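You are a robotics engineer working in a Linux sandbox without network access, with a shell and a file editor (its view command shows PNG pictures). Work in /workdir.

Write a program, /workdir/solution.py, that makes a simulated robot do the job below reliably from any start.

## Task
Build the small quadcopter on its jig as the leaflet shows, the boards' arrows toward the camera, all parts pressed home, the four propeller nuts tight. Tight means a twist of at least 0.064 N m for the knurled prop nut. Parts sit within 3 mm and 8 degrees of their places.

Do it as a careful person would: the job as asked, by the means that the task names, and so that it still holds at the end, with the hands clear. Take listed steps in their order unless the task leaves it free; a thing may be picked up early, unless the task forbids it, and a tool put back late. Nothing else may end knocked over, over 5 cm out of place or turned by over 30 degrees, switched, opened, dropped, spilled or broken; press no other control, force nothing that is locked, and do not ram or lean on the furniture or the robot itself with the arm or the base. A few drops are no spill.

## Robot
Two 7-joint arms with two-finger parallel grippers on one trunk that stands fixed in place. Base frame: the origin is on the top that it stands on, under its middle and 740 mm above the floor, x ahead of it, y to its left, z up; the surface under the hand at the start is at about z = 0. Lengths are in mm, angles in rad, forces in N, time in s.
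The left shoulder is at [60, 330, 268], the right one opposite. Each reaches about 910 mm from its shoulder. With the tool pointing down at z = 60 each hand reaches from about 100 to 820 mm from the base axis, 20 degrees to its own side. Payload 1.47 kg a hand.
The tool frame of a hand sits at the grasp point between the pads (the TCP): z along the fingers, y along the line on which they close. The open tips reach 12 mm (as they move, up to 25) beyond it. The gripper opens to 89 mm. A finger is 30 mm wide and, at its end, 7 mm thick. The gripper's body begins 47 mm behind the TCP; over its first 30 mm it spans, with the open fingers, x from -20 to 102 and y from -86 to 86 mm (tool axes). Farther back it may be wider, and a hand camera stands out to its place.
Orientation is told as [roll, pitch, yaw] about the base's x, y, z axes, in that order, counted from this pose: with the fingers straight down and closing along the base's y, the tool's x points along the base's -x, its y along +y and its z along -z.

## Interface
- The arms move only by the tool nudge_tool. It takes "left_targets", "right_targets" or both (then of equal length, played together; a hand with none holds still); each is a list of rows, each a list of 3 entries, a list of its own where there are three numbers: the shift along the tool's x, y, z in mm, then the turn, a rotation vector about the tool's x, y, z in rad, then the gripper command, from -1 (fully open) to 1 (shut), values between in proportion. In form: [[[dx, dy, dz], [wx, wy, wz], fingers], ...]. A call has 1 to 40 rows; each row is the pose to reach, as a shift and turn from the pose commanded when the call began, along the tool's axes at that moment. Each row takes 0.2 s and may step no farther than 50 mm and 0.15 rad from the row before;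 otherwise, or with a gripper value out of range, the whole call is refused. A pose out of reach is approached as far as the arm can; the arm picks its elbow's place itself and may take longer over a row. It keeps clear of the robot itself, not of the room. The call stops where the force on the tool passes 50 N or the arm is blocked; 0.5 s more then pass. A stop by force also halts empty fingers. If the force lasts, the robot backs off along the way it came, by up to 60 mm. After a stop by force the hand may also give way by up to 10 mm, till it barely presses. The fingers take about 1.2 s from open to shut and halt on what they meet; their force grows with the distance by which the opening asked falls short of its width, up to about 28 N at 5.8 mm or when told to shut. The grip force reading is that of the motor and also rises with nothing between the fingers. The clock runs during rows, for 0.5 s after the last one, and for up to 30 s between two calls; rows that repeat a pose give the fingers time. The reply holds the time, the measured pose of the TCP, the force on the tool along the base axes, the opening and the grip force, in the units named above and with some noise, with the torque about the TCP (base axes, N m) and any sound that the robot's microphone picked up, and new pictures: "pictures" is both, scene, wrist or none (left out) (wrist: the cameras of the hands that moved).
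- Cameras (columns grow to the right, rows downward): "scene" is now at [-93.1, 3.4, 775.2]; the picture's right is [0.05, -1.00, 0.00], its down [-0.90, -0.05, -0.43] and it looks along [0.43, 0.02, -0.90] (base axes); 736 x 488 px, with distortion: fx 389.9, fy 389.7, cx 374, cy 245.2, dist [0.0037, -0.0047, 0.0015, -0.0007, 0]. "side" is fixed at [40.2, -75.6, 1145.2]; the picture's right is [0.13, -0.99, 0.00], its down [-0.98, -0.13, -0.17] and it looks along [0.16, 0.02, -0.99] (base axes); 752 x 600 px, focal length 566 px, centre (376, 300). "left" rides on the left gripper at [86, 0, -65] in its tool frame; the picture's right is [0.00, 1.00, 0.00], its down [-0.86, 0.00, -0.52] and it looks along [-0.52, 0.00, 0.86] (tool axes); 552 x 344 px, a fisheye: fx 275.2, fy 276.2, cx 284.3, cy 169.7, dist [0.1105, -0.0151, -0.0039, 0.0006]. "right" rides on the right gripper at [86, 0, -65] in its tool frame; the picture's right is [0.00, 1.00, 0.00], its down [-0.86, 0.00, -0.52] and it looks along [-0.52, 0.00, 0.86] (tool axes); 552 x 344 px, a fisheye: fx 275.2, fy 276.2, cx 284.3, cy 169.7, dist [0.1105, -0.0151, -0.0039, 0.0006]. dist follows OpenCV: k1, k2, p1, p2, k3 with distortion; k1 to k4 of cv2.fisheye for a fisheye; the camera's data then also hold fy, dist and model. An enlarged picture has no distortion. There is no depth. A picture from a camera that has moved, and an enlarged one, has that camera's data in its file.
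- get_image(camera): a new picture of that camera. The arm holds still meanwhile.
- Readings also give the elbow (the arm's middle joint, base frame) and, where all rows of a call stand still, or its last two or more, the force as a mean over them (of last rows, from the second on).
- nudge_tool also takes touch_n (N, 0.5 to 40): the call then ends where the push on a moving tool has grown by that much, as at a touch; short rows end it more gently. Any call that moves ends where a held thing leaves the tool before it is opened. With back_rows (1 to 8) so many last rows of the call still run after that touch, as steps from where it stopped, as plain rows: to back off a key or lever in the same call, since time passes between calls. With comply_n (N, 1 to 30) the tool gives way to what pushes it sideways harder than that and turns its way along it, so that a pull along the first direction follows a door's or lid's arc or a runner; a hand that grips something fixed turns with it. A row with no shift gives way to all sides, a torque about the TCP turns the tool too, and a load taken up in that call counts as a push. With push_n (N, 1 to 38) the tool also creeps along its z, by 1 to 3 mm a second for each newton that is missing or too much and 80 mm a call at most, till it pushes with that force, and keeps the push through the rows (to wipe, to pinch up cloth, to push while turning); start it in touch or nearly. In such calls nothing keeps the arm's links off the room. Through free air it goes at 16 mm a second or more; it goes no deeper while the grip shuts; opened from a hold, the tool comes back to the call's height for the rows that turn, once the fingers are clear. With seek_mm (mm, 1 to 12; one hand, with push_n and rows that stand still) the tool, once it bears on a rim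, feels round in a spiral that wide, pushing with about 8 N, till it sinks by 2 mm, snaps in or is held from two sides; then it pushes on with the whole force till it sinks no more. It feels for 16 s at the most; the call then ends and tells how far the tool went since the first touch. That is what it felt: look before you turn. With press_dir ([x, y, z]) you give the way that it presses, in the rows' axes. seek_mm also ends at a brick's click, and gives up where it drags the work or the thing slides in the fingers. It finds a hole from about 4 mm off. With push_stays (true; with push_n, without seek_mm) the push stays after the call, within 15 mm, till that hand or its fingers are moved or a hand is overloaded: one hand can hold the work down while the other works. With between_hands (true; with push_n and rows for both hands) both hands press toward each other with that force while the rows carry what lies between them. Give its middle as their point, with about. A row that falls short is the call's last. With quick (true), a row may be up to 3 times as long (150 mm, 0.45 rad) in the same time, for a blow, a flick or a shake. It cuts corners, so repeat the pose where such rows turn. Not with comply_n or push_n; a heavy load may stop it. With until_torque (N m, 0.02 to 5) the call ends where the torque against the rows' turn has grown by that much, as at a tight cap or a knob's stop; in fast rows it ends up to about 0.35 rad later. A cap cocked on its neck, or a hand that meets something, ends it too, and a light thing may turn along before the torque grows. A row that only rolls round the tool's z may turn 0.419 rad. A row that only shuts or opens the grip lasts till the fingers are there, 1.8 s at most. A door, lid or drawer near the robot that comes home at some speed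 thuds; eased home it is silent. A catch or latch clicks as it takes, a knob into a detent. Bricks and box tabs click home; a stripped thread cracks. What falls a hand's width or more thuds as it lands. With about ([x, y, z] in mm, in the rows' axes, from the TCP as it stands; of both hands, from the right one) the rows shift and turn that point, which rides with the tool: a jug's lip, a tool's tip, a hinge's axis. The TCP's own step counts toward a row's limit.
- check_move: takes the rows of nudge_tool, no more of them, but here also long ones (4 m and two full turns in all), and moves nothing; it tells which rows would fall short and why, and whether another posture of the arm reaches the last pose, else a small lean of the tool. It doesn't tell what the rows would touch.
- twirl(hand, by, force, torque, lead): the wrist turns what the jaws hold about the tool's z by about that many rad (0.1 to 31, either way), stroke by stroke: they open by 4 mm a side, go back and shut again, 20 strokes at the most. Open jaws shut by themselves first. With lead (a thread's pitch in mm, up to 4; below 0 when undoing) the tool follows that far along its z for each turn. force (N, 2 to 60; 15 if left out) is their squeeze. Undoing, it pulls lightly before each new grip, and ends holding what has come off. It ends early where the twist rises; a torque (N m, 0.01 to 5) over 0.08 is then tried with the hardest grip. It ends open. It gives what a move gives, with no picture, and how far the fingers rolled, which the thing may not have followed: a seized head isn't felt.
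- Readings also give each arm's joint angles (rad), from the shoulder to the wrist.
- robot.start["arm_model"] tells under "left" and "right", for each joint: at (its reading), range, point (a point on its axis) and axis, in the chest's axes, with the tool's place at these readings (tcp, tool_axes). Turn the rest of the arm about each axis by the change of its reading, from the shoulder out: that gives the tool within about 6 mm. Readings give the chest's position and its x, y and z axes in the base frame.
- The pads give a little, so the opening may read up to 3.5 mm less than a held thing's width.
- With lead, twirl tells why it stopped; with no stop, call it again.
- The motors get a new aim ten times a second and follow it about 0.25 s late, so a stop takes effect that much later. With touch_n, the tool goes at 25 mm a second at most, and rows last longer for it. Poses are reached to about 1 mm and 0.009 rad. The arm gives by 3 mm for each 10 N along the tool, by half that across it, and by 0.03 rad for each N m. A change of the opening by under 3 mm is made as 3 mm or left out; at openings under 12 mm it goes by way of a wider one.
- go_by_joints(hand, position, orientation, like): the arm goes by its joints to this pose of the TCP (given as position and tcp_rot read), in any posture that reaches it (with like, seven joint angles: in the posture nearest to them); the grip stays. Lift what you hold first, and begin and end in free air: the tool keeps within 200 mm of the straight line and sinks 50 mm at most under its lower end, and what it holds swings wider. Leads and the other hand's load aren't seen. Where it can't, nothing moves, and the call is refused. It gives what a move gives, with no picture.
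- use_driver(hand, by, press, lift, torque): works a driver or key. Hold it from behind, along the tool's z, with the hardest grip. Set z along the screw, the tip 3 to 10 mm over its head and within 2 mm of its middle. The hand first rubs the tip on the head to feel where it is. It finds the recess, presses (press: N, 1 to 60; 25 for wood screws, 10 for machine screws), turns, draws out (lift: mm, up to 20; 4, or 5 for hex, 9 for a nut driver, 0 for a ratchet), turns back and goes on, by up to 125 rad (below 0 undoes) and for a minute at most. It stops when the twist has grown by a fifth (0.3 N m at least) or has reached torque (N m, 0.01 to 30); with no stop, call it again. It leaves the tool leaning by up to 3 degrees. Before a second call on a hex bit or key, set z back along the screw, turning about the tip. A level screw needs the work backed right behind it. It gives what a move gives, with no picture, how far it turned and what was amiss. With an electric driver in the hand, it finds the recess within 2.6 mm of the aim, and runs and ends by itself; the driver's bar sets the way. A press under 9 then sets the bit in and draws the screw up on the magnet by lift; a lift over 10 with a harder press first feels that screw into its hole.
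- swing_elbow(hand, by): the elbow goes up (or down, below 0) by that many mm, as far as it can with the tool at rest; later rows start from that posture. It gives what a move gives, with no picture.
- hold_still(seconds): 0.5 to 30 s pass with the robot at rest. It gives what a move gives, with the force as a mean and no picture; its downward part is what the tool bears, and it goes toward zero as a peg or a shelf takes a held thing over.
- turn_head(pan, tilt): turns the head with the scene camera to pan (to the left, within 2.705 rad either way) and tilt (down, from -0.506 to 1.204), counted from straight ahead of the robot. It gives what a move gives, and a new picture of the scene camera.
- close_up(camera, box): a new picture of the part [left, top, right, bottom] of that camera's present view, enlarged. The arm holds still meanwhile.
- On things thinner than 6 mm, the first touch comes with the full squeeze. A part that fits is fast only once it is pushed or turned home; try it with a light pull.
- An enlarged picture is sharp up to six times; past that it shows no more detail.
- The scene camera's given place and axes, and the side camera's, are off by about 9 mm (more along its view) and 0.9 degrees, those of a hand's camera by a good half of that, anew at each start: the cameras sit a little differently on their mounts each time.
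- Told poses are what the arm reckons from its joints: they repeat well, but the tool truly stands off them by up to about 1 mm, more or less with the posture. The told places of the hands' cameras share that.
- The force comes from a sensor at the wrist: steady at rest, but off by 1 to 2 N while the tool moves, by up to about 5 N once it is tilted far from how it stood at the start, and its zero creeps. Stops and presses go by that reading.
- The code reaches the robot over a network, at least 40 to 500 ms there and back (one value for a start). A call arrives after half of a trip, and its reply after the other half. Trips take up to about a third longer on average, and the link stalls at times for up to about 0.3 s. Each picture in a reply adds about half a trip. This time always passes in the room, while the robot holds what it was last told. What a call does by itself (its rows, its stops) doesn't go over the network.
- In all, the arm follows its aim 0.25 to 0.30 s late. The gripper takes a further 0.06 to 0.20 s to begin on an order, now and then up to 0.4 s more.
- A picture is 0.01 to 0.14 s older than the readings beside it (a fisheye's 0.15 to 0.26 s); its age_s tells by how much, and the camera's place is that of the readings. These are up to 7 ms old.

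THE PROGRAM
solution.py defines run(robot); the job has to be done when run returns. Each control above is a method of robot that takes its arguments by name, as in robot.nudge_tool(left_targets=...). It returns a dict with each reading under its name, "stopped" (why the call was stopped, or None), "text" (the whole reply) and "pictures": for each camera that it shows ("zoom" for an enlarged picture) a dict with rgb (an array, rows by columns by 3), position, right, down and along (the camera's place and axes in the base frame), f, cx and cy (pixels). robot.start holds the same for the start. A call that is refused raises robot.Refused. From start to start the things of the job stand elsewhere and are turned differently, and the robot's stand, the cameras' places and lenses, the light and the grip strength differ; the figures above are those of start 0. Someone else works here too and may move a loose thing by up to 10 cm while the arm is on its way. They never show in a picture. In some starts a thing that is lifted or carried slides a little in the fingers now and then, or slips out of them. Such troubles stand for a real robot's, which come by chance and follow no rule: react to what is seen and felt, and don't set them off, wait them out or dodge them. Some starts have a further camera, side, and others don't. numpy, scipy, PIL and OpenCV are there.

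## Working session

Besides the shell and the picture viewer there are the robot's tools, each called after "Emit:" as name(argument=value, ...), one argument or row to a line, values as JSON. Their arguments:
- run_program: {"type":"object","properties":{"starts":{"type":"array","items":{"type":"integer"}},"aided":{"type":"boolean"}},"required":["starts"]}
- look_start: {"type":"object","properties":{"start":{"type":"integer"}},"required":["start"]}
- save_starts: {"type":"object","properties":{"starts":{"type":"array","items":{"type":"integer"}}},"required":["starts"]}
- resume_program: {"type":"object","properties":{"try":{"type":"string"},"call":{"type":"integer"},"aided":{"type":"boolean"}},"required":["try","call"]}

Start 0 reads:
time_s: 0.0
left_position: [374.4, 115.1, 324.1]
left_tcp_rot: [0.0, 0.0, 0.002]
left_ft_force: [0.0, 0.0, 0.0]
left_wrist_torque: [0.0, 0.0, 0.0]
left_grip_width: 88.9
left_gripper_force: 0.0
left_joint angles: [1.061, -0.363, -0.382, 2.1, -0.136, 1.384, -2.414]
left_elbow: [48.0, 391.2, 559.0]
right_position: [414.0, -207.3, 310.6]
right_tcp_rot: [0.0, 0.0, 0.0]
right_ft_force: [0.0, 0.0, 0.0]
right_wrist_torque: [0.0, 0.0, 0.0]
right_grip_width: 88.9
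right_gripper_force: 0.0
right_joint angles: [1.393, -0.581, -0.817, 2.138, -0.415, 1.438, -2.417]
right_elbow: [75.0, -465.1, 532.9]
chest position: [0.0, -0.0, 268.0]
chest axes: [[1.0, 0.0004, 0.0], [-0.0004, 1.0, 0.0], [0.0, 0.0, 1.0]]
head pan, tilt: [0.052, 1.122]
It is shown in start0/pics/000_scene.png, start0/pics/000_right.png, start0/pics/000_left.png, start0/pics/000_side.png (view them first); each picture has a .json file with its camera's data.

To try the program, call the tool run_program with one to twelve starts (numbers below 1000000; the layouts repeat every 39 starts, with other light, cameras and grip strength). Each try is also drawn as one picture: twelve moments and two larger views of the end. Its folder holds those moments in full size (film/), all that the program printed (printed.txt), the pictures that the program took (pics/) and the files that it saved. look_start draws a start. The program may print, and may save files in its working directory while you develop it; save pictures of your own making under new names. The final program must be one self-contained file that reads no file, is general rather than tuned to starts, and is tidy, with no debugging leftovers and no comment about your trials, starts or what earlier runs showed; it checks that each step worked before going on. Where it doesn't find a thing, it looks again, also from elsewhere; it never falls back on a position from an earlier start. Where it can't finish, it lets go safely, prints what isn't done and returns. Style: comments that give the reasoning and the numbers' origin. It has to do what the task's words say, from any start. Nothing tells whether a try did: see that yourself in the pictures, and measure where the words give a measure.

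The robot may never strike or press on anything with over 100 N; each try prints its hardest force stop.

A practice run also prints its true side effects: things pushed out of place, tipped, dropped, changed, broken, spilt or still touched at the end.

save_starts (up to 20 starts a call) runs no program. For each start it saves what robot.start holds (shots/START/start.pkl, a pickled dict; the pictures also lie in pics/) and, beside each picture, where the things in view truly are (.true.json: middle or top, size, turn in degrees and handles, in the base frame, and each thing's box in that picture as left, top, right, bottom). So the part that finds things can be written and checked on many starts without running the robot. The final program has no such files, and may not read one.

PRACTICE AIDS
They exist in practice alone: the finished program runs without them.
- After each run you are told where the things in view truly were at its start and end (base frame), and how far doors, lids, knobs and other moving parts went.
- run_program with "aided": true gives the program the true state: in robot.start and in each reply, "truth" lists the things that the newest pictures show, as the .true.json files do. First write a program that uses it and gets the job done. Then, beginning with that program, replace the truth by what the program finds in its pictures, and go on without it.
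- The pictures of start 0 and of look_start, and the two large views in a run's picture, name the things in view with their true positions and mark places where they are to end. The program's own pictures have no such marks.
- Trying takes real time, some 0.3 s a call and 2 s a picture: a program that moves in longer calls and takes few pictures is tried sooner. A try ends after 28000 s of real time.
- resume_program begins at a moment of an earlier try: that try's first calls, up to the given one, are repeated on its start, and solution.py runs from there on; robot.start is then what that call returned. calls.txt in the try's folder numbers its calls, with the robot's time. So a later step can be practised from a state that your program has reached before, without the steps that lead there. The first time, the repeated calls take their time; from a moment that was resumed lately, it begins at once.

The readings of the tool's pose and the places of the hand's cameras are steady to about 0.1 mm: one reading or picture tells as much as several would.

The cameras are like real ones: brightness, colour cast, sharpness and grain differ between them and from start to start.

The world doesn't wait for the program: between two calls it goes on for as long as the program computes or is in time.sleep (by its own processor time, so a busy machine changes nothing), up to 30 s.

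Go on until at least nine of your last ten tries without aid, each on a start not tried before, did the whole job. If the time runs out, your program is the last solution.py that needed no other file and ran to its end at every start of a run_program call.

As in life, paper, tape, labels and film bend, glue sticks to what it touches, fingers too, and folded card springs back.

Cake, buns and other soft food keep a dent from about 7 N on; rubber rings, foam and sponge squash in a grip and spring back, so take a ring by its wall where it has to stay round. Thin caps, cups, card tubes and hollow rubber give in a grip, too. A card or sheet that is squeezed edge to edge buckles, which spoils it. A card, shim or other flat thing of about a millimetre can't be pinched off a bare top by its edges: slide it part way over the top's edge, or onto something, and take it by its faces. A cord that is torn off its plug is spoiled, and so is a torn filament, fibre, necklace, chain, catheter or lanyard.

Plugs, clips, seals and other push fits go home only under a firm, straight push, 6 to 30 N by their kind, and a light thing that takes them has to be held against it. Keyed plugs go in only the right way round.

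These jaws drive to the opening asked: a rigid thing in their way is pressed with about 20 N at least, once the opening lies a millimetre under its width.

```bash
cd /workdir; ls -laR . | head -60; nproc; free -g; python3 -c "import cv2, numpy, scipy; print(cv2.__version__, numpy.__version__, scipy.__version__)"
```

```text
.:
total 16
drwxr-xr-x  4 agent agent 4096 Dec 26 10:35 .
drwxr-xr-x 22 root  root  4096 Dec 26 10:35 ..
drwxr-xr-x  2 agent agent 4096 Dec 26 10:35 pics
drwxr-xr-x  3 agent agent 4096 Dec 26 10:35 start0

./pics:
total 8
drwxr-xr-x 2 agent agent 4096 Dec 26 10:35 .
drwxr-xr-x 4 agent agent 4096 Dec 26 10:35 ..

./start0:
total 12
drwxr-xr-x 3 agent agent 4096 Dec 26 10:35 .
drwxr-xr-x 4 agent agent 4096 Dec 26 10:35 ..
drwxr-xr-x 2 agent agent 4096 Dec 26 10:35 pics

./start0/pics:
total 1756
drwxr-xr-x 2 agent agent   4096 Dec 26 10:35 .
drwxr-xr-x 3 agent agent   4096 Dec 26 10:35 ..
-rw-r--r-- 1 agent agent    268 Jan  1  1970 000_left.json
-rw-r--r-- 1 agent agent 271772 Jan  1  1970 000_left.png
-rw-r--r-- 1 agent agent    270 Jan  1  1970 000_right.json
-rw-r--r-- 1 agent agent 302553 Jan  1  1970 000_right.png
-rw-r--r-- 1 agent agent    272 Jan  1  1970 000_scene.json
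-rw-r--r-- 1 agent agent 538686 Jan  1  1970 000_scene.png
-rw-r--r-- 1 agent agent    194 Jan  1  1970 000_side.json
-rw-r--r-- 1 agent agent 654293 Jan  1  1970 000_side.png
2
               total        used        free      shared  buff/cache   available
Mem:               3           0           3           0           0           3
Swap:              0           0           0
4.12.0 2.3.5 1.16.1
```

View /workdir/start0/pics/000_scene.png

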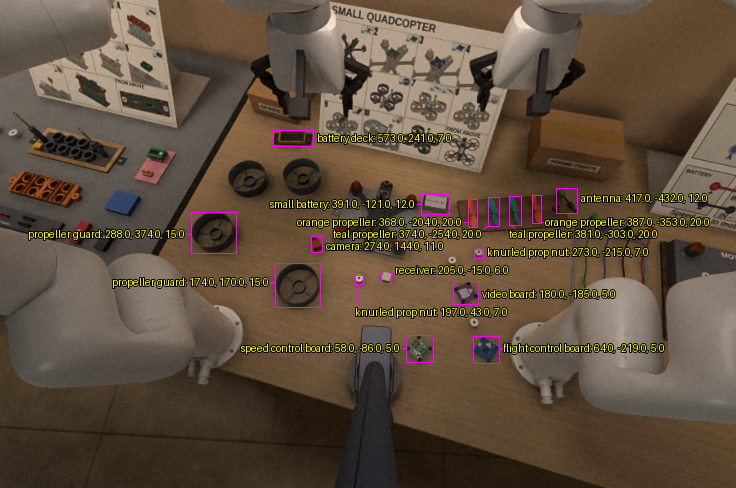

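View /workdir/start0/pics/000_right.png

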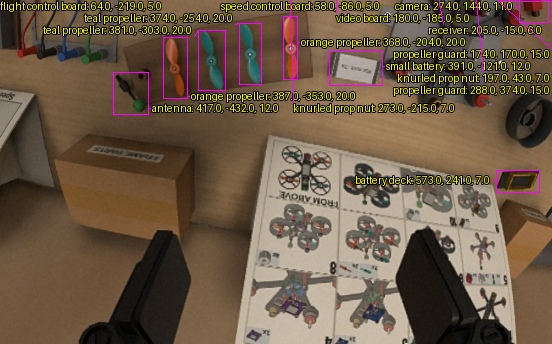

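View /workdir/start0/pics/000_left.png

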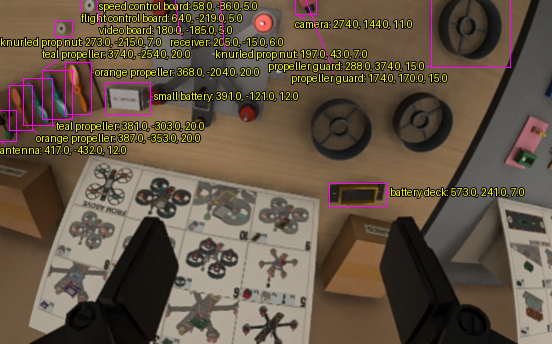

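View /workdir/start0/pics/000_side.png

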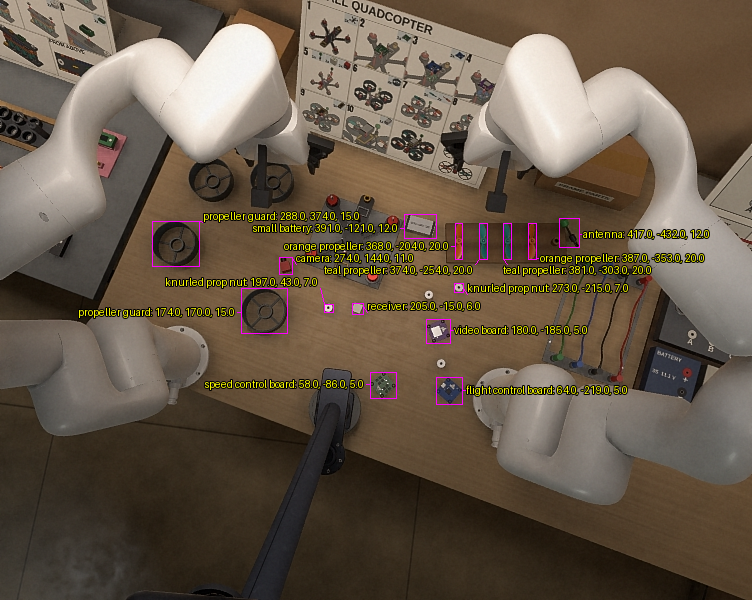

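Emit:
save_starts(
  starts=[0,1,2,3,4,5,6,7,8,9,10,11,12,13,14,15,16,17,18,19],
)

```text
shots/0: start.pkl, pics/000_scene.true.json, pics/000_right.true.json, pics/000_left.true.json, pics/000_side.true.json
shots/1: start.pkl, pics/000_scene.true.json, pics/000_right.true.json, pics/000_left.true.json, pics/000_side.true.json
shots/2: start.pkl, pics/000_scene.true.json, pics/000_right.true.json, pics/000_left.true.json, pics/000_side.true.json
shots/3: start.pkl, pics/000_scene.true.json, pics/000_right.true.json, pics/000_left.true.json, pics/000_side.true.json
shots/4: start.pkl, pics/000_scene.true.json, pics/000_right.true.json, pics/000_left.true.json, pics/000_side.true.json
shots/5: start.pkl, pics/000_scene.true.json, pics/000_right.true.json, pics/000_left.true.json, pics/000_side.true.json
shots/6: start.pkl, pics/000_scene.true.json, pics/000_right.true.json, pics/000_left.true.json, pics/000_side.true.json
shots/7: start.pkl, pics/000_scene.true.json, pics/000_right.true.json, pics/000_left.true.json, pics/000_side.true.json
shots/8: start.pkl, pics/000_scene.true.json, pics/000_right.true.json, pics/000_left.true.json, pics/000_side.true.json
shots/9: start.pkl, pics/000_scene.true.json, pics/000_right.true.json, pics/000_left.true.json, pics/000_side.true.json
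shots/10: start.pkl, pics/000_scene.true.json, pics/000_right.true.json, pics/000_left.true.json, pics/000_side.true.json
shots/11: start.pkl, pics/000_scene.true.json, pics/000_right.true.json, pics/000_left.true.json, pics/000_side.true.json
shots/12: start.pkl, pics/000_scene.true.json, pics/000_right.true.json, pics/000_left.true.json, pics/000_side.true.json
shots/13: start.pkl, pics/000_scene.true.json, pics/000_right.true.json, pics/000_left.true.json, pics/000_side.true.json
shots/14: start.pkl, pics/000_scene.true.json, pics/000_right.true.json, pics/000_left.true.json, pics/000_side.true.json
shots/15: start.pkl, pics/000_scene.true.json, pics/000_right.true.json, pics/000_left.true.json, pics/000_side.true.json
shots/16: start.pkl, pics/000_scene.true.json, pics/000_right.true.json, pics/000_left.true.json, pics/000_side.true.json
shots/17: start.pkl, pics/000_scene.true.json, pics/000_right.true.json, pics/000_left.true.json, pics/000_side.true.json
shots/18: start.pkl, pics/000_scene.true.json, pics/000_right.true.json, pics/000_left.true.json, pics/000_side.true.json
shots/19: start.pkl, pics/000_scene.true.json, pics/000_right.true.json, pics/000_left.true.json, pics/000_side.true.json
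```

```bash
cd /workdir; cat start0/pics/*.json; ls -R shots | head -30
```

```text
{"position": [287.8, 114.6, 389.0], "right": [-0.0016, 1.0, 0.0007], "down": [0.8559, 0.0009, 0.5171], "along": [0.5171, 0.0015, -0.8559], "f": 275.2, "cx": 284.3, "cy": 169.7, "fy": 276.2, "dist": [0.1105, -0.0151, -0.0039, 0.0006], "model": "fisheye", "age_s": 0.23}{"position": [327.3, -206.5, 375.6], "right": [-0.0008, 1.0, 0.0005], "down": [0.8556, 0.0005, 0.5176], "along": [0.5176, 0.0009, -0.8556], "f": 275.2, "cx": 284.3, "cy": 169.7, "fy": 276.2, "dist": [0.1105, -0.0151, -0.0039, 0.0006], "model": "fisheye", "age_s": 0.214}{"position": [-93.1, 3.4, 775.2], "right": [0.0524, -0.9986, 0.0], "down": [-0.9001, -0.0472, -0.4331], "along": [0.4325, 0.0227, -0.9013], "f": 389.9, "cx": 374.0, "cy": 245.2, "fy": 389.7, "dist": [0.0037, -0.0047, 0.0015, -0.0007, 0], "model": "radial", "age_s": 0.114}{"position": [40.2, -75.6, 1145.2], "right": [0.1337, -0.991, 0.0], "down": [-0.9774, -0.1318, -0.1654], "along": [0.1639, 0.0221, -0.9862], "f": 565.9, "cx": 376.0, "cy": 300.0, "age_s": 0.087}shots:
0
1
10
11
12
13
14
15
16
17
18
19
2
3
4
5
6
7
8
9

shots/0:
pics
start.pkl

shots/0/pics:
000_left.json
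000_left.png
000_left.true.json
```

Emit:
save_starts(
  starts=[20,21,22,23,24,25,26,27,28,29,30,31,32,33,34,35,36,37,38],
)

```text
shots/20: start.pkl, pics/000_scene.true.json, pics/000_right.true.json, pics/000_left.true.json, pics/000_side.true.json
shots/21: start.pkl, pics/000_scene.true.json, pics/000_right.true.json, pics/000_left.true.json, pics/000_side.true.json
shots/22: start.pkl, pics/000_scene.true.json, pics/000_right.true.json, pics/000_left.true.json, pics/000_side.true.json
shots/23: start.pkl, pics/000_scene.true.json, pics/000_right.true.json, pics/000_left.true.json, pics/000_side.true.json
shots/24: start.pkl, pics/000_scene.true.json, pics/000_right.true.json, pics/000_left.true.json, pics/000_side.true.json
shots/25: start.pkl, pics/000_scene.true.json, pics/000_right.true.json, pics/000_left.true.json, pics/000_side.true.json
shots/26: start.pkl, pics/000_scene.true.json, pics/000_right.true.json, pics/000_left.true.json, pics/000_side.true.json
shots/27: start.pkl, pics/000_scene.true.json, pics/000_right.true.json, pics/000_left.true.json, pics/000_side.true.json
shots/28: start.pkl, pics/000_scene.true.json, pics/000_right.true.json, pics/000_left.true.json, pics/000_side.true.json
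shots/29: start.pkl, pics/000_scene.true.json, pics/000_right.true.json, pics/000_left.true.json, pics/000_side.true.json
shots/30: start.pkl, pics/000_scene.true.json, pics/000_right.true.json, pics/000_left.true.json, pics/000_side.true.json
shots/31: start.pkl, pics/000_scene.true.json, pics/000_right.true.json, pics/000_left.true.json, pics/000_side.true.json
shots/32: start.pkl, pics/000_scene.true.json, pics/000_right.true.json, pics/000_left.true.json, pics/000_side.true.json
shots/33: start.pkl, pics/000_scene.true.json, pics/000_right.true.json, pics/000_left.true.json, pics/000_side.true.json
shots/34: start.pkl, pics/000_scene.true.json, pics/000_right.true.json, pics/000_left.true.json, pics/000_side.true.json
shots/35: start.pkl, pics/000_scene.true.json, pics/000_right.true.json, pics/000_left.true.json, pics/000_side.true.json
shots/36: start.pkl, pics/000_scene.true.json, pics/000_right.true.json, pics/000_left.true.json, pics/000_side.true.json
shots/37: start.pkl, pics/000_scene.true.json, pics/000_right.true.json, pics/000_left.true.json, pics/000_side.true.json
shots/38: start.pkl, pics/000_scene.true.json, pics/000_right.true.json, pics/000_left.true.json, pics/000_side.true.json
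```

```bash
cd /workdir; cat shots/0/pics/000_scene.true.json; echo; python3 -c "
import pickle
d=pickle.load(open('shots/0/start.pkl','rb'))
for k,v in d.items():
    if k=='pictures':
        for c,p in v.items(): print(c,{a:(b.shape if hasattr(b,'shape') else b) for a,b in p.items()})
    else: print(k,repr(v)[:3000])
"
```

```text
{"time_s": 0.0, "things": [{"name": "speed control board", "centre": [58.0, -86.0, 5.0], "size": [38.0, 38.0, 9.0], "yaw": -132.0, "tilt": 0, "foot_top_z": [0.0, 9.0], "box": [406, 335, 433, 362]}, {"name": "flight control board", "centre": [64.0, -219.0, 5.0], "size": [38.0, 38.0, 9.0], "yaw": 56.0, "tilt": 0, "foot_top_z": [0.0, 9.0], "box": [473, 336, 499, 363]}, {"name": "video board", "centre": [180.0, -185.0, 5.0], "size": [38.0, 38.0, 9.0], "yaw": 27.0, "tilt": 0, "foot_top_z": [0.0, 9.0], "box": [453, 281, 478, 304]}, {"name": "orange propeller", "centre": [368.0, -204.0, 20.0], "size": [76.0, 15.0, 9.0], "yaw": 7.0, "tilt": 0, "foot_top_z": [15.0, 24.0], "box": [468, 199, 477, 227]}, {"name": "teal propeller", "centre": [381.0, -303.0, 20.0], "size": [76.0, 15.0, 9.0], "yaw": 7.0, "tilt": 0, "foot_top_z": [15.0, 24.0], "box": [509, 196, 521, 225]}, {"name": "orange propeller", "centre": [387.0, -353.0, 20.0], "size": [76.0, 15.0, 9.0], "yaw": 7.0, "tilt": 0, "foot_top_z": [15.0, 24.0], "box": [532, 195, 541, 223]}, {"name": "teal propeller", "centre": [374.0, -254.0, 20.0], "size": [76.0, 15.0, 9.0], "yaw": 7.0, "tilt": 0, "foot_top_z": [15.0, 24.0], "box": [488, 197, 499, 226]}, {"name": "camera", "centre": [274.0, 144.0, 11.0], "size": [19.0, 28.0, 21.0], "yaw": 113.0, "tilt": 0, "foot_top_z": [0.0, 21.0], "box": [311, 236, 322, 252]}, {"name": "receiver", "centre": [205.0, -15.0, 6.0], "size": [18.0, 12.0, 18.0], "yaw": -14.0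, "tilt": 90, "foot_top_z": [0.0, 12.0], "box": [381, 271, 391, 283]}, {"name": "battery deck", "centre": [573.0, 241.0, 7.0], "size": [36.0, 98.0, 14.0], "yaw": 2.0, "tilt": 0, "foot_top_z": [0.0, 14.0], "box": [273, 130, 313, 146]}, {"name": "small battery", "centre": [391.0, -121.0, 12.0], "size": [30.0, 60.0, 23.0], "yaw": 172.0, "tilt": 0, "foot_top_z": [0.0, 23.0], "box": [421, 194, 449, 214]}, {"name": "antenna", "centre": [417.0, -432.0, 12.0], "size": [17.0, 17.0, 66.0], "yaw": -65.0, "tilt": 74, "foot_top_z": [-9.0, 33.0], "box": [556, 188, 577, 213]}, {"name": "propeller guard", "centre": [174.0, 170.0, 15.0], "size": [88.0, 85.0, 30.0], "yaw": -81.0, "tilt": 0, "foot_top_z": [0.0, 30.0], "box": [275, 263, 320, 307]}, {"name": "knurled prop nut", "centre": [197.0, 43.0, 7.0], "size": [17.0, 16.0, 14.0], "yaw": -115.0, "tilt": 0, "foot_top_z": [0.0, 14.0], "box": [355, 275, 363, 284]}, {"name": "propeller guard", "centre": [288.0, 374.0, 15.0], "size": [88.0, 85.0, 30.0], "yaw": 131.0, "tilt": 0, "foot_top_z": [0.0, 30.0], "box": [191, 212, 236, 253]}, {"name": "knurled prop nut", "centre": [273.0, -215.0, 7.0], "size": [17.0, 16.0, 14.0], "yaw": -170.0, "tilt": 0, "foot_top_z": [0.0, 14.0], "box": [474, 249, 483, 258]}]}
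stopped None
text 'time_s: 0.0\nleft_position: [374.4, 115.1, 324.1]\nleft_tcp_rot: [0.0, 0.0, 0.002]\nleft_ft_force: [0.0, 0.0, 0.0]\nleft_wrist_torque: [0.0, 0.0, 0.0]\nleft_grip_width: 88.9\nleft_gripper_force: 0.0\nleft_joint angles: [1.061, -0.363, -0.382, 2.1, -0.136, 1.384, -2.414]\nleft_elbow: [48.0, 391.2, 559.0]\nright_position: [414.0, -207.3, 310.6]\nright_tcp_rot: [0.0, 0.0, 0.0]\nright_ft_force: [0.0, 0.0, 0.0]\nright_wrist_torque: [0.0, 0.0, 0.0]\nright_grip_width: 88.9\nright_gripper_force: 0.0\nright_joint angles: [1.393, -0.581, -0.817, 2.138, -0.415, 1.438, -2.417]\nright_elbow: [75.0, -465.1, 532.9]\nchest position: [0.0, -0.0, 268.0]\nchest axes: [[1.0, 0.0004, 0.0], [-0.0004, 1.0, 0.0], [0.0, 0.0, 1.0]]\nhead pan, tilt: [0.052, 1.122]'
time_s 0.0
left_position [374.4, 115.1, 324.1]
left_tcp_rot [0.0, 0.0, 0.002]
left_ft_force [0.0, 0.0, 0.0]
left_wrist_torque [0.0, 0.0, 0.0]
left_grip_width 88.9
left_gripper_force 0.0
left_joint angles [1.061, -0.363, -0.382, 2.1, -0.136, 1.384, -2.414]
left_elbow [48.0, 391.2, 559.0]
right_position [414.0, -207.3, 310.6]
right_tcp_rot [0.0, 0.0, 0.0]
right_ft_force [0.0, 0.0, 0.0]
right_wrist_torque [0.0, 0.0, 0.0]
right_grip_width 88.9
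right_gripper_force 0.0
right_joint angles [1.393, -0.581, -0.817, 2.138, -0.415, 1.438, -2.417]
right_elbow [75.0, -465.1, 532.9]
chest position [0.0, -0.0, 268.0]
chest axes [[1.0, 0.0004, 0.0], [-0.0004, 1.0, 0.0], [0.0, 0.0, 1.0]]
head pan, tilt [0.052, 1.122]
scene {'position': (3,), 'right': (3,), 'down': (3,), 'along': (3,), 'f': 389.9, 'cx': 374.0, 'cy': 245.2, 'fy': 389.7, 'dist': (5,), 'model': 'radial', 'age_s': 0.114, 'rgb': (488, 736, 3)}
right {'position': (3,), 'right': (3,), 'down': (3,), 'along': (3,), 'f': 275.2, 'cx': 284.3, 'cy': 169.7, 'fy': 276.2, 'dist': (4,), 'model': 'fisheye', 'age_s': 0.214, 'rgb': (344, 552, 3)}
left {'position': (3,), 'right': (3,), 'down': (3,), 'along': (3,), 'f': 275.2, 'cx': 284.3, 'cy': 169.7, 'fy': 276.2, 'dist': (4,), 'model': 'fisheye', 'age_s': 0.23, 'rgb': (344, 552, 3)}
side {'position': (3,), 'right': (3,), 'down': (3,), 'along': (3,), 'f': 565.9, 'cx': 376.0, 'cy': 300.0, 'age_s': 0.087, 'rgb': (600, 752, 3)}
arm_model {'left': {'at': [1.06116, -0.36355, -0.38258, 2.09876, -0.13526, 1.38335, -2.41396], 'range': [[-3.05433, 3.05433], [-2.02458, 2.05949], [-3.05433, 3.05433], [-0.05236, 3.15905], [-3.05433, 3.05433], [-1.65806, 3.10669], [-3.05433, 3.05433]], 'point': [[60.0, 330.0, 0.0], [60.0, 330.0, 0.0], [9.2, 421.0, 273.9], [48.5, 390.8, 291.2], [317.6, 165.5, 303.0], [317.6, 165.5, 303.0], [374.4, 115.0, 206.0]], 'axis': [[0.0, 0.0, -1.0], [0.8729, 0.4879, 0.0], [0.1735, -0.3104, -0.9346], [0.6396, 0.7572, -0.1327], [-0.7343, 0.6529, 0.1859], [0.6644, 0.7474, -0.0002], [-0.0002, 0.0005, 1.0]], 'slides': [False, False, False, False, False, False, False], 'tcp': [374.5, 114.9, 56.2], 'tool_axes': [[-1.0, -0.0009, -0.0002], [-0.0009, 1.0, -0.0005], [0.0002, -0.0005, -1.0]]}, 'right': {'at': [1.39312, -0.5805, -0.81681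, 2.1382, -0.41609, 1.43745, -2.41763], 'range': [[-3.05433, 3.05433], [-2.02458, 2.05949], [-3.05433, 3.05433], [-0.05236, 3.15905], [-3.05433, 3.05433], [-1.65806, 3.10669], [-3.05433, 3.05433]], 'point': [[60.0, -330.0, 0.0], [60.0, -330.0, 0.0], [31.6, -488.1, 245.1], [74.6, -465.3, 264.8], [356.6, -257.6, 289.5], [356.6, -257.6, 289.5], [413.6, -207.3, 192.5]], 'axis': [[0.0, 0.0, 1.0], [-0.9843, 0.1768, 0.0], [-0.0969, -0.5397, 0.8362], [-0.566, 0.721, 0.3997], [0.7425, 0.6566, -0.1329], [-0.6625, 0.749, -0.0009], [0.0006, -0.0007, -1.0]], 'slides': [False, False, False, False, False, False, False], 'tcp': [413.7, -207.4, 42.7], 'tool_axes': [[-1.0, -0.0002, -0.0006], [-0.0002, 1.0, -0.0007], [0.0006, -0.0007, -1.0]]}}
```

```bash
cd /workdir; cat > tools_montage.py <<'E'
import pickle,numpy as np,cv2,sys
ims=[]
for s in map(int,sys.argv[2:]):
    d=pickle.load(open(f'shots/{s}/start.pkl','rb'))
    im=d['pictures']['scene']['rgb'].copy()
    cv2.putText(im,str(s)+' '+','.join(d['pictures']),(5,20),0,.6,(255,255,0),2)
    ims.append(im)
while len(ims)%2: ims.append(ims[0]*0)
cv2.imwrite(sys.argv[1],np.vstack([np.hstack(ims[i:i+2]) for i in range(0,len(ims),2)])[...,::-1])
E
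mkdir -p v; python3 tools_montage.py v/m0.png 0 1 2 3 4 5
python3 - <<'E'
import json,glob,pickle
for s in range(39):
    d=pickle.load(open(f'/workdir/shots/{s}/start.pkl','rb'))
    th={}
    for f in glob.glob(f'/workdir/shots/{s}/pics/*.true.json'):
        for t in json.load(open(f))['things']:
            th[(t['name'],tuple(t['centre']))]=t
    print(s,len(th),list(d['pictures']),d['left_position'],d['right_position'],d['head pan, tilt'],d['chest position'])
    if s<2:
        for k,t in sorted(th.items()): print('   ',t)
E
```

```text
0 16 ['scene', 'right', 'left', 'side'] [374.4, 115.1, 324.1] [414.0, -207.3, 310.6] [0.052, 1.122] [0.0, -0.0, 268.0]
    {'name': 'antenna', 'centre': [417.0, -432.0, 12.0], 'size': [17.0, 17.0, 66.0], 'yaw': -65.0, 'tilt': 74, 'foot_top_z': [-9.0, 33.0], 'box': [-6, 110, 16, 141]}
    {'name': 'battery deck', 'centre': [573.0, 241.0, 7.0], 'size': [36.0, 98.0, 14.0], 'yaw': 2.0, 'tilt': 0, 'foot_top_z': [0.0, 14.0], 'box': [329, 183, 386, 206]}
    {'name': 'camera', 'centre': [274.0, 144.0, 11.0], 'size': [19.0, 28.0, 21.0], 'yaw': 113.0, 'tilt': 0, 'foot_top_z': [0.0, 21.0], 'box': [295, -13, 316, 14]}
    {'name': 'flight control board', 'centre': [64.0, -219.0, 5.0], 'size': [38.0, 38.0, 9.0], 'yaw': 56.0, 'tilt': 0, 'foot_top_z': [0.0, 9.0], 'box': [23, -133, 77, -76]}
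    {'name': 'knurled prop nut', 'centre': [197.0, 43.0, 7.0], 'size': [17.0, 16.0, 14.0], 'yaw': -115.0, 'tilt': 0, 'foot_top_z': [0.0, 14.0], 'box': [215, -66, 233, -49]}
    {'name': 'knurled prop nut', 'centre': [273.0, -215.0, 7.0], 'size': [17.0, 16.0, 14.0], 'yaw': -170.0, 'tilt': 0, 'foot_top_z': [0.0, 14.0], 'box': [55, 20, 72, 36]}
    {'name': 'orange propeller', 'centre': [368.0, -204.0, 20.0], 'size': [76.0, 15.0, 9.0], 'yaw': 7.0, 'tilt': 0, 'foot_top_z': [15.0, 24.0], 'box': [65, 62, 91, 114]}
    {'name': 'orange propeller', 'centre': [387.0, -353.0, 20.0], 'size': [76.0, 15.0, 9.0], 'yaw': 7.0, 'tilt': 0, 'foot_top_z': [15.0, 24.0], 'box': [9, 85, 32, 130]}
    {'name': 'propeller guard', 'centre': [174.0, 170.0, 15.0], 'size': [88.0, 85.0, 30.0], 'yaw': -81.0, 'tilt': 0, 'foot_top_z': [0.0, 30.0], 'box': [291, -120, 376, -38]}
    {'name': 'propeller guard', 'centre': [288.0, 374.0, 15.0], 'size': [88.0, 85.0, 30.0], 'yaw': 131.0, 'tilt': 0, 'foot_top_z': [0.0, 30.0], 'box': [431, -15, 510, 67]}
    {'name': 'receiver', 'centre': [205.0, -15.0, 6.0], 'size': [18.0, 12.0, 18.0], 'yaw': -14.0, 'tilt': 90, 'foot_top_z': [0.0, 12.0], 'box': [170, -57, 191, -35]}
    {'name': 'small battery', 'centre': [391.0, -121.0, 12.0], 'size': [30.0, 60.0, 23.0], 'yaw': 172.0, 'tilt': 0, 'foot_top_z': [0.0, 23.0], 'box': [105, 82, 150, 114]}
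    {'name': 'speed control board', 'centre': [58.0, -86.0, 5.0], 'size': [38.0, 38.0, 9.0], 'yaw': -132.0, 'tilt': 0, 'foot_top_z': [0.0, 9.0], 'box': [99, -163, 155, -112]}
    {'name': 'teal propeller', 'centre': [374.0, -254.0, 20.0], 'size': [76.0, 15.0, 9.0], 'yaw': 7.0, 'tilt': 0, 'foot_top_z': [15.0, 24.0], 'box': [42, 70, 72, 119]}
    {'name': 'teal propeller', 'centre': [381.0, -303.0, 20.0], 'size': [76.0, 15.0, 9.0], 'yaw': 7.0, 'tilt': 0, 'foot_top_z': [15.0, 24.0], 'box': [23, 78, 52, 125]}
    {'name': 'video board', 'centre': [180.0, -185.0, 5.0], 'size': [38.0, 38.0, 9.0], 'yaw': 27.0, 'tilt': 0, 'foot_top_z': [0.0, 9.0], 'box': [49, -64, 95, -13]}
1 16 ['scene', 'right', 'left', 'side'] [413.6, 489.4, 254.1] [458.8, 60.3, 270.1] [0.471, 1.084] [0.0, 0.1, 268.2]
    {'name': 'antenna', 'centre': [241.0, -132.0, 7.0], 'size': [17.0, 17.0, 66.0], 'yaw': 76.0, 'tilt': 86, 'foot_top_z': [-5.0, 20.0]}
    {'name': 'battery deck', 'centre': [597.0, 502.0, 7.0], 'size': [36.0, 98.0, 14.0], 'yaw': -7.0, 'tilt': 0, 'foot_top_z': [0.0, 14.0], 'box': [260, 199, 326, 227]}
    {'name': 'camera', 'centre': [100.0, 65.0, 11.0], 'size': [19.0, 28.0, 21.0], 'yaw': 39.0, 'tilt': 0, 'foot_top_z': [0.0, 21.0]}
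    {'name': 'flight control board', 'centre': [154.0, -6.0, 5.0], 'size': [38.0, 38.0, 9.0], 'yaw': 55.0, 'tilt': 0, 'foot_top_z': [0.0, 9.0]}
    {'name': 'knurled prop nut', 'centre': [262.0, -55.0, 7.0], 'size': [17.0, 16.0, 14.0], 'yaw': 142.0, 'tilt': 0, 'foot_top_z': [0.0, 14.0]}
    {'name': 'knurled prop nut', 'centre': [308.0, 62.0, 7.0], 'size': [17.0, 16.0, 14.0], 'yaw': -87.0, 'tilt': 0, 'foot_top_z': [0.0, 14.0], 'box': [-19, 37, -2, 56]}
    {'name': 'orange propeller', 'centre': [453.0, 69.0, 20.0], 'size': [76.0, 15.0, 9.0], 'yaw': 0.0, 'tilt': 0, 'foot_top_z': [15.0, 24.0], 'box': [5, 113, 27, 161]}
    {'name': 'orange propeller', 'centre': [454.0, -81.0, 20.0], 'size': [76.0, 15.0, 9.0], 'yaw': 0.0, 'tilt': 0, 'foot_top_z': [15.0, 24.0], 'box': [-42, 121, -22, 162]}
    {'name': 'propeller guard', 'centre': [279.0, 609.0, 15.0], 'size': [88.0, 85.0, 30.0], 'yaw': -75.0, 'tilt': 0, 'foot_top_z': [0.0, 30.0], 'box': [349, -74, 453, 27]}
    {'name': 'propeller guard', 'centre': [359.0, 472.0, 15.0], 'size': [88.0, 85.0, 30.0], 'yaw': 155.0, 'tilt': 0, 'foot_top_z': [0.0, 30.0], 'box': [223, 6, 311, 92]}
    {'name': 'receiver', 'centre': [129.0, 107.0, 6.0], 'size': [18.0, 12.0, 18.0], 'yaw': -178.0, 'tilt': 90, 'foot_top_z': [0.0, 12.0], 'box': [-6, -92, 8, -75]}
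    {'name': 'small battery', 'centre': [528.0, 172.0, 12.0], 'size': [30.0, 60.0, 23.0], 'yaw': 167.0, 'tilt': 0, 'foot_top_z': [0.0, 23.0], 'box': [60, 161, 102, 193]}
    {'name': 'speed control board', 'centre': [206.0, 122.0, 5.0], 'size': [38.0, 38.0, 9.0], 'yaw': -85.0, 'tilt': 0, 'foot_top_z': [0.0, 9.0], 'box': [-20, -64, 31, -7]}
    {'name': 'teal propeller', 'centre': [453.0, 19.0, 20.0], 'size': [76.0, 15.0, 9.0], 'yaw': 0.0, 'tilt': 0, 'foot_top_z': [15.0, 24.0], 'box': [-14, 116, 11, 161]}
    {'name': 'teal propeller', 'centre': [454.0, -31.0, 20.0], 'size': [76.0, 15.0, 9.0], 'yaw': 0.0, 'tilt': 0, 'foot_top_z': [15.0, 24.0], 'box': [-29, 119, -6, 161]}
    {'name': 'video board', 'centre': [205.0, 338.0, 5.0], 'size': [38.0, 38.0, 9.0], 'yaw': -75.0, 'tilt': 0, 'foot_top_z': [0.0, 9.0], 'box': [112, -110, 173, -55]}
2 16 ['scene', 'right', 'left', 'side'] [353.7, 168.6, 321.8] [371.4, -124.9, 356.5] [0.049, 1.087] [-0.0, 0.1, 268.1]
3 16 ['scene', 'right', 'left', 'side'] [374.7, 112.7, 302.0] [414.1, -285.6, 355.8] [0.035, 1.147] [0.1, 0.1, 268.1]
4 16 ['scene', 'right', 'left', 'side'] [442.1, 137.0, 269.5] [412.7, -209.9, 273.8] [-0.119, 1.11] [-0.1, 0.0, 267.8]
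5 16 ['scene', 'right', 'left', 'side'] [463.7, 476.8, 289.0] [390.5, 33.4, 357.2] [0.389, 1.007] [-0.2, 0.0, 268.1]
6 16 ['scene', 'right', 'left', 'side'] [403.1, 498.3, 272.0] [387.9, 55.6, 349.5] [0.492, 1.094] [-0.2, -0.0, 267.9]
7 16 ['scene', 'right', 'left', 'side'] [357.5, 395.9, 339.9] [389.5, 43.5, 345.8] [0.545, 1.096] [0.1, -0.0, 268.2]
8 16 ['scene', 'right', 'left', 'side'] [369.3, 522.9, 348.0] [386.5, 64.1, 286.4] [0.459, 1.094] [0.1, 0.1, 268.2]
9 16 ['scene', 'right', 'left', 'side'] [433.6, 477.6, 361.5] [460.4, 41.8, 255.8] [0.48, 1.077] [0.2, 0.2, 268.0]
10 16 ['scene', 'right', 'left', 'side'] [366.7, 510.8, 319.2] [387.4, 58.9, 362.9] [0.347, 1.075] [0.2, -0.1, 268.0]
11 16 ['scene', 'right', 'left', 'side'] [376.8, 518.7, 324.6] [463.2, -0.6, 347.8] [0.443, 1.056] [0.1, 0.1, 268.0]
12 16 ['scene', 'right', 'left', 'side'] [460.0, 50.7, 233.8] [441.6, -395.6, 282.1] [-0.157, 1.169] [0.1, -0.1, 268.1]
13 16 ['scene', 'right', 'left', 'side'] [376.7, 526.1, 288.4] [389.4, 39.8, 305.0] [0.358, 1.042] [0.1, -0.0, 268.0]
14 16 ['scene', 'right', 'left', 'side'] [347.1, 479.3, 363.0] [389.5, 40.1, 300.1] [0.583, 1.11] [0.1, 0.0, 268.0]
15 16 ['scene', 'right', 'left', 'side'] [426.8, 486.2, 285.0] [462.3, 20.8, 316.7] [0.391, 1.037] [-0.1, -0.0, 267.9]
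16 16 ['scene', 'right', 'left', 'side'] [393.8, 505.7, 284.1] [389.5, 41.6, 287.8] [0.586, 0.99] [0.1, 0.2, 268.1]
17 16 ['scene', 'right', 'left', 'side'] [385.6, 511.8, 321.8] [462.5, 17.3, 257.1] [0.4, 1.019] [0.1, 0.1, 267.9]
18 16 ['scene', 'right', 'left', 'side'] [462.4, -11.9, 329.9] [421.2, -434.0, 361.1] [0.03, 1.108] [0.1, -0.1, 268.0]
19 16 ['scene', 'right', 'left', 'side'] [378.6, 101.5, 331.2] [376.9, -267.8, 361.1] [-0.093, 1.145] [0.0, 0.1, 268.1]
20 16 ['scene', 'right', 'left', 'side'] [438.2, 467.1, 290.8] [455.4, 82.8, 293.8] [0.442, 1.056] [-0.0, -0.0, 267.9]
21 16 ['scene', 'right', 'left', 'side'] [413.8, 206.9, 269.5] [377.9, -101.8, 361.3] [0.091, 1.075] [-0.0, 0.0, 268.0]
22 16 ['scene', 'right', 'left', 'side'] [430.1, 170.3, 305.3] [425.8, -181.7, 307.9] [0.066, 1.094] [0.1, -0.1, 267.9]
23 16 ['scene', 'right', 'left', 'side'] [386.8, 62.9, 319.1] [345.6, -307.1, 336.6] [0.079, 1.145] [-0.1, 0.0, 268.1]
24 16 ['scene', 'right', 'left', 'side'] [345.6, 537.6, 333.8] [462.5, 7.3, 319.1] [0.436, 1.025] [0.0, 0.0, 267.9]
25 16 ['scene', 'right', 'left', 'side'] [373.1, 521.2, 299.3] [457.8, 69.0, 259.3] [0.492, 1.049] [0.1, -0.0, 268.0]
26 16 ['scene', 'right', 'left', 'side'] [361.4, 288.6, 340.6] [549.6, -330.0, 216.3] [0.12, 1.105] [-0.1, 0.1, 267.9]
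27 16 ['scene', 'right', 'left', 'side'] [424.6, 474.0, 255.1] [388.5, 49.3, 350.5] [0.382, 1.054] [-0.1, 0.1, 268.0]
28 16 ['scene', 'right', 'left', 'side'] [420.6, 192.8, 302.8] [348.9, -178.6, 342.1] [0.035, 1.096] [-0.0, -0.0, 268.0]
29 16 ['scene', 'right', 'left', 'side'] [408.3, 217.7, 289.5] [433.6, -330.3, 288.1] [0.031, 1.201] [0.1, -0.1, 268.2]
30 16 ['scene', 'right', 'left', 'side'] [420.3, 194.5, 306.8] [370.7, -126.6, 355.1] [0.131, 1.122] [-0.1, 0.1, 268.0]
31 16 ['scene', 'right', 'left', 'side'] [391.6, 531.8, 344.6] [389.5, 40.0, 279.9] [0.44, 1.068] [0.1, -0.1, 268.0]
32 16 ['scene', 'right', 'left', 'side'] [380.5, 397.4, 350.9] [387.1, 60.1, 294.0] [0.438, 1.066] [0.0, 0.1, 268.0]
33 16 ['scene', 'right', 'left', 'side'] [345.5, 183.9, 358.0] [549.2, -330.0, 215.3] [0.094, 1.117] [-0.0, -0.2, 268.0]
34 16 ['scene', 'right', 'left', 'side'] [329.2, 459.4, 363.2] [387.6, 56.0, 306.2] [0.328, 1.087] [0.1, -0.0, 267.9]
35 16 ['scene', 'right', 'left', 'side'] [381.4, 514.8, 334.2] [462.2, 24.6, 294.9] [0.365, 1.056] [-0.1, 0.0, 267.9]
36 16 ['scene', 'right', 'left', 'side'] [356.4, 532.6, 356.0] [461.8, 31.9, 283.7] [0.499, 1.1] [-0.1, -0.1, 268.1]
37 16 ['scene', 'right', 'left', 'side'] [396.3, 432.4, 346.7] [390.7, 30.4, 303.3] [0.689, 0.908] [-0.1, -0.1, 267.9]
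38 16 ['scene', 'right', 'left', 'side'] [411.8, 340.5, 294.7] [462.6, -10.4, 353.8] [0.401, 1.068] [-0.1, -0.0, 268.3]
```

View /workdir/v/m0.png

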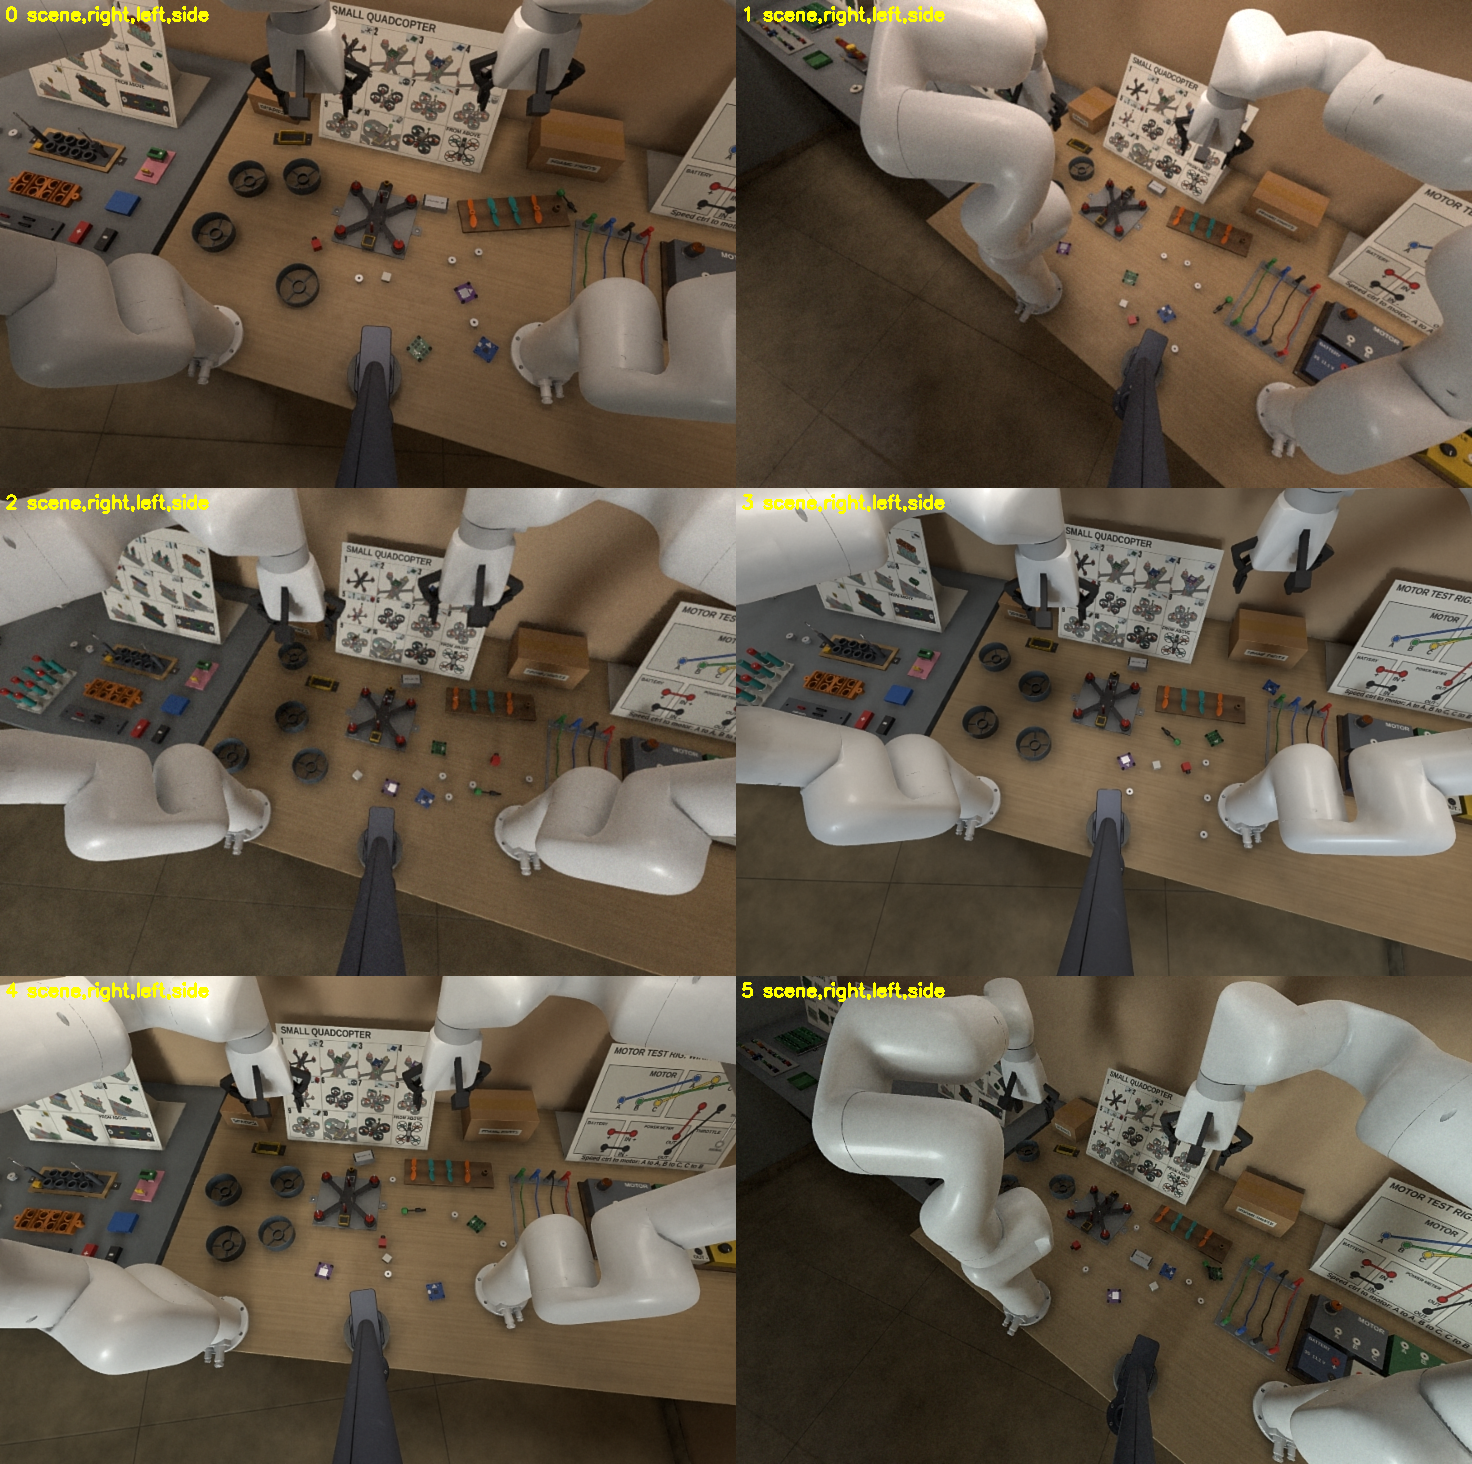

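```bash
cd /workdir; mkdir -p dev; cat > dev/base0.py <<'E'
import numpy as np, cv2, pickle, json
from scipy.spatial.transform import Rotation as Rot
R0=np.diag([-1.,1,-1])
def rpy2R(r): return Rot.from_euler('xyz',r).as_matrix()@R0
class Arm:
    def __init__(s,robot,side):
        s.robot=robot; s.side=side; s.read(robot.start); s.p=s.mp.copy(); s.R=s.mR.copy(); s.g=-1
    def read(s,r):
        s.r=r; s.mp=np.array(r[s.side+'_position'],float); s.mR=rpy2R(r[s.side+'_tcp_rot'])
    def move(s,p,R=None,g=None,step=40,**kw):
        p=np.array(p,float); R=s.R if R is None else R; g=s.g if g is None else g
        d=s.R.T@(p-s.p); w=Rot.from_matrix(s.R.T@R).as_rotvec()
        n=int(max(1,np.ceil(np.linalg.norm(d)/step),np.ceil(np.linalg.norm(w)/.14)))
        rows=[[list(d*(i+1)/n),list(w*(i+1)/n),g] for i in range(n)]
        r=s.robot.nudge_tool(**{s.side+'_targets':rows},**kw); s.read(r); s.p=p; s.R=R; s.g=g
        if r['stopped']: print('stopped',r['stopped']); s.p=s.mp.copy(); s.R=s.mR.copy()
        return r
E
cat dev/base0.py > solution.py; cat >> solution.py <<'E'
def run(robot):
    L=Arm(robot,'left'); Rr=Arm(robot,'right')
    print(robot.start.keys())
    print(robot.start.get('truth'))
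    r=L.move([300,350,330]); print(r['text'])
    r=Rr.move([330,-400,330]); print(r['text'])
    r=robot.get_image(camera='scene'); print(r['text'])
    for box in ([310,0,510,180],[315,20,415,100],[400,20,500,110],[310,80,410,160],[395,90,495,175],[325,170,435,265],[450,180,590,245]):
        r=robot.close_up(camera='scene',box=box); print(r['text']); print({k:(v.shape if k=='rgb' else v) for k,v in r['pictures']['zoom'].items()})
E
```

```text
(no output)
```

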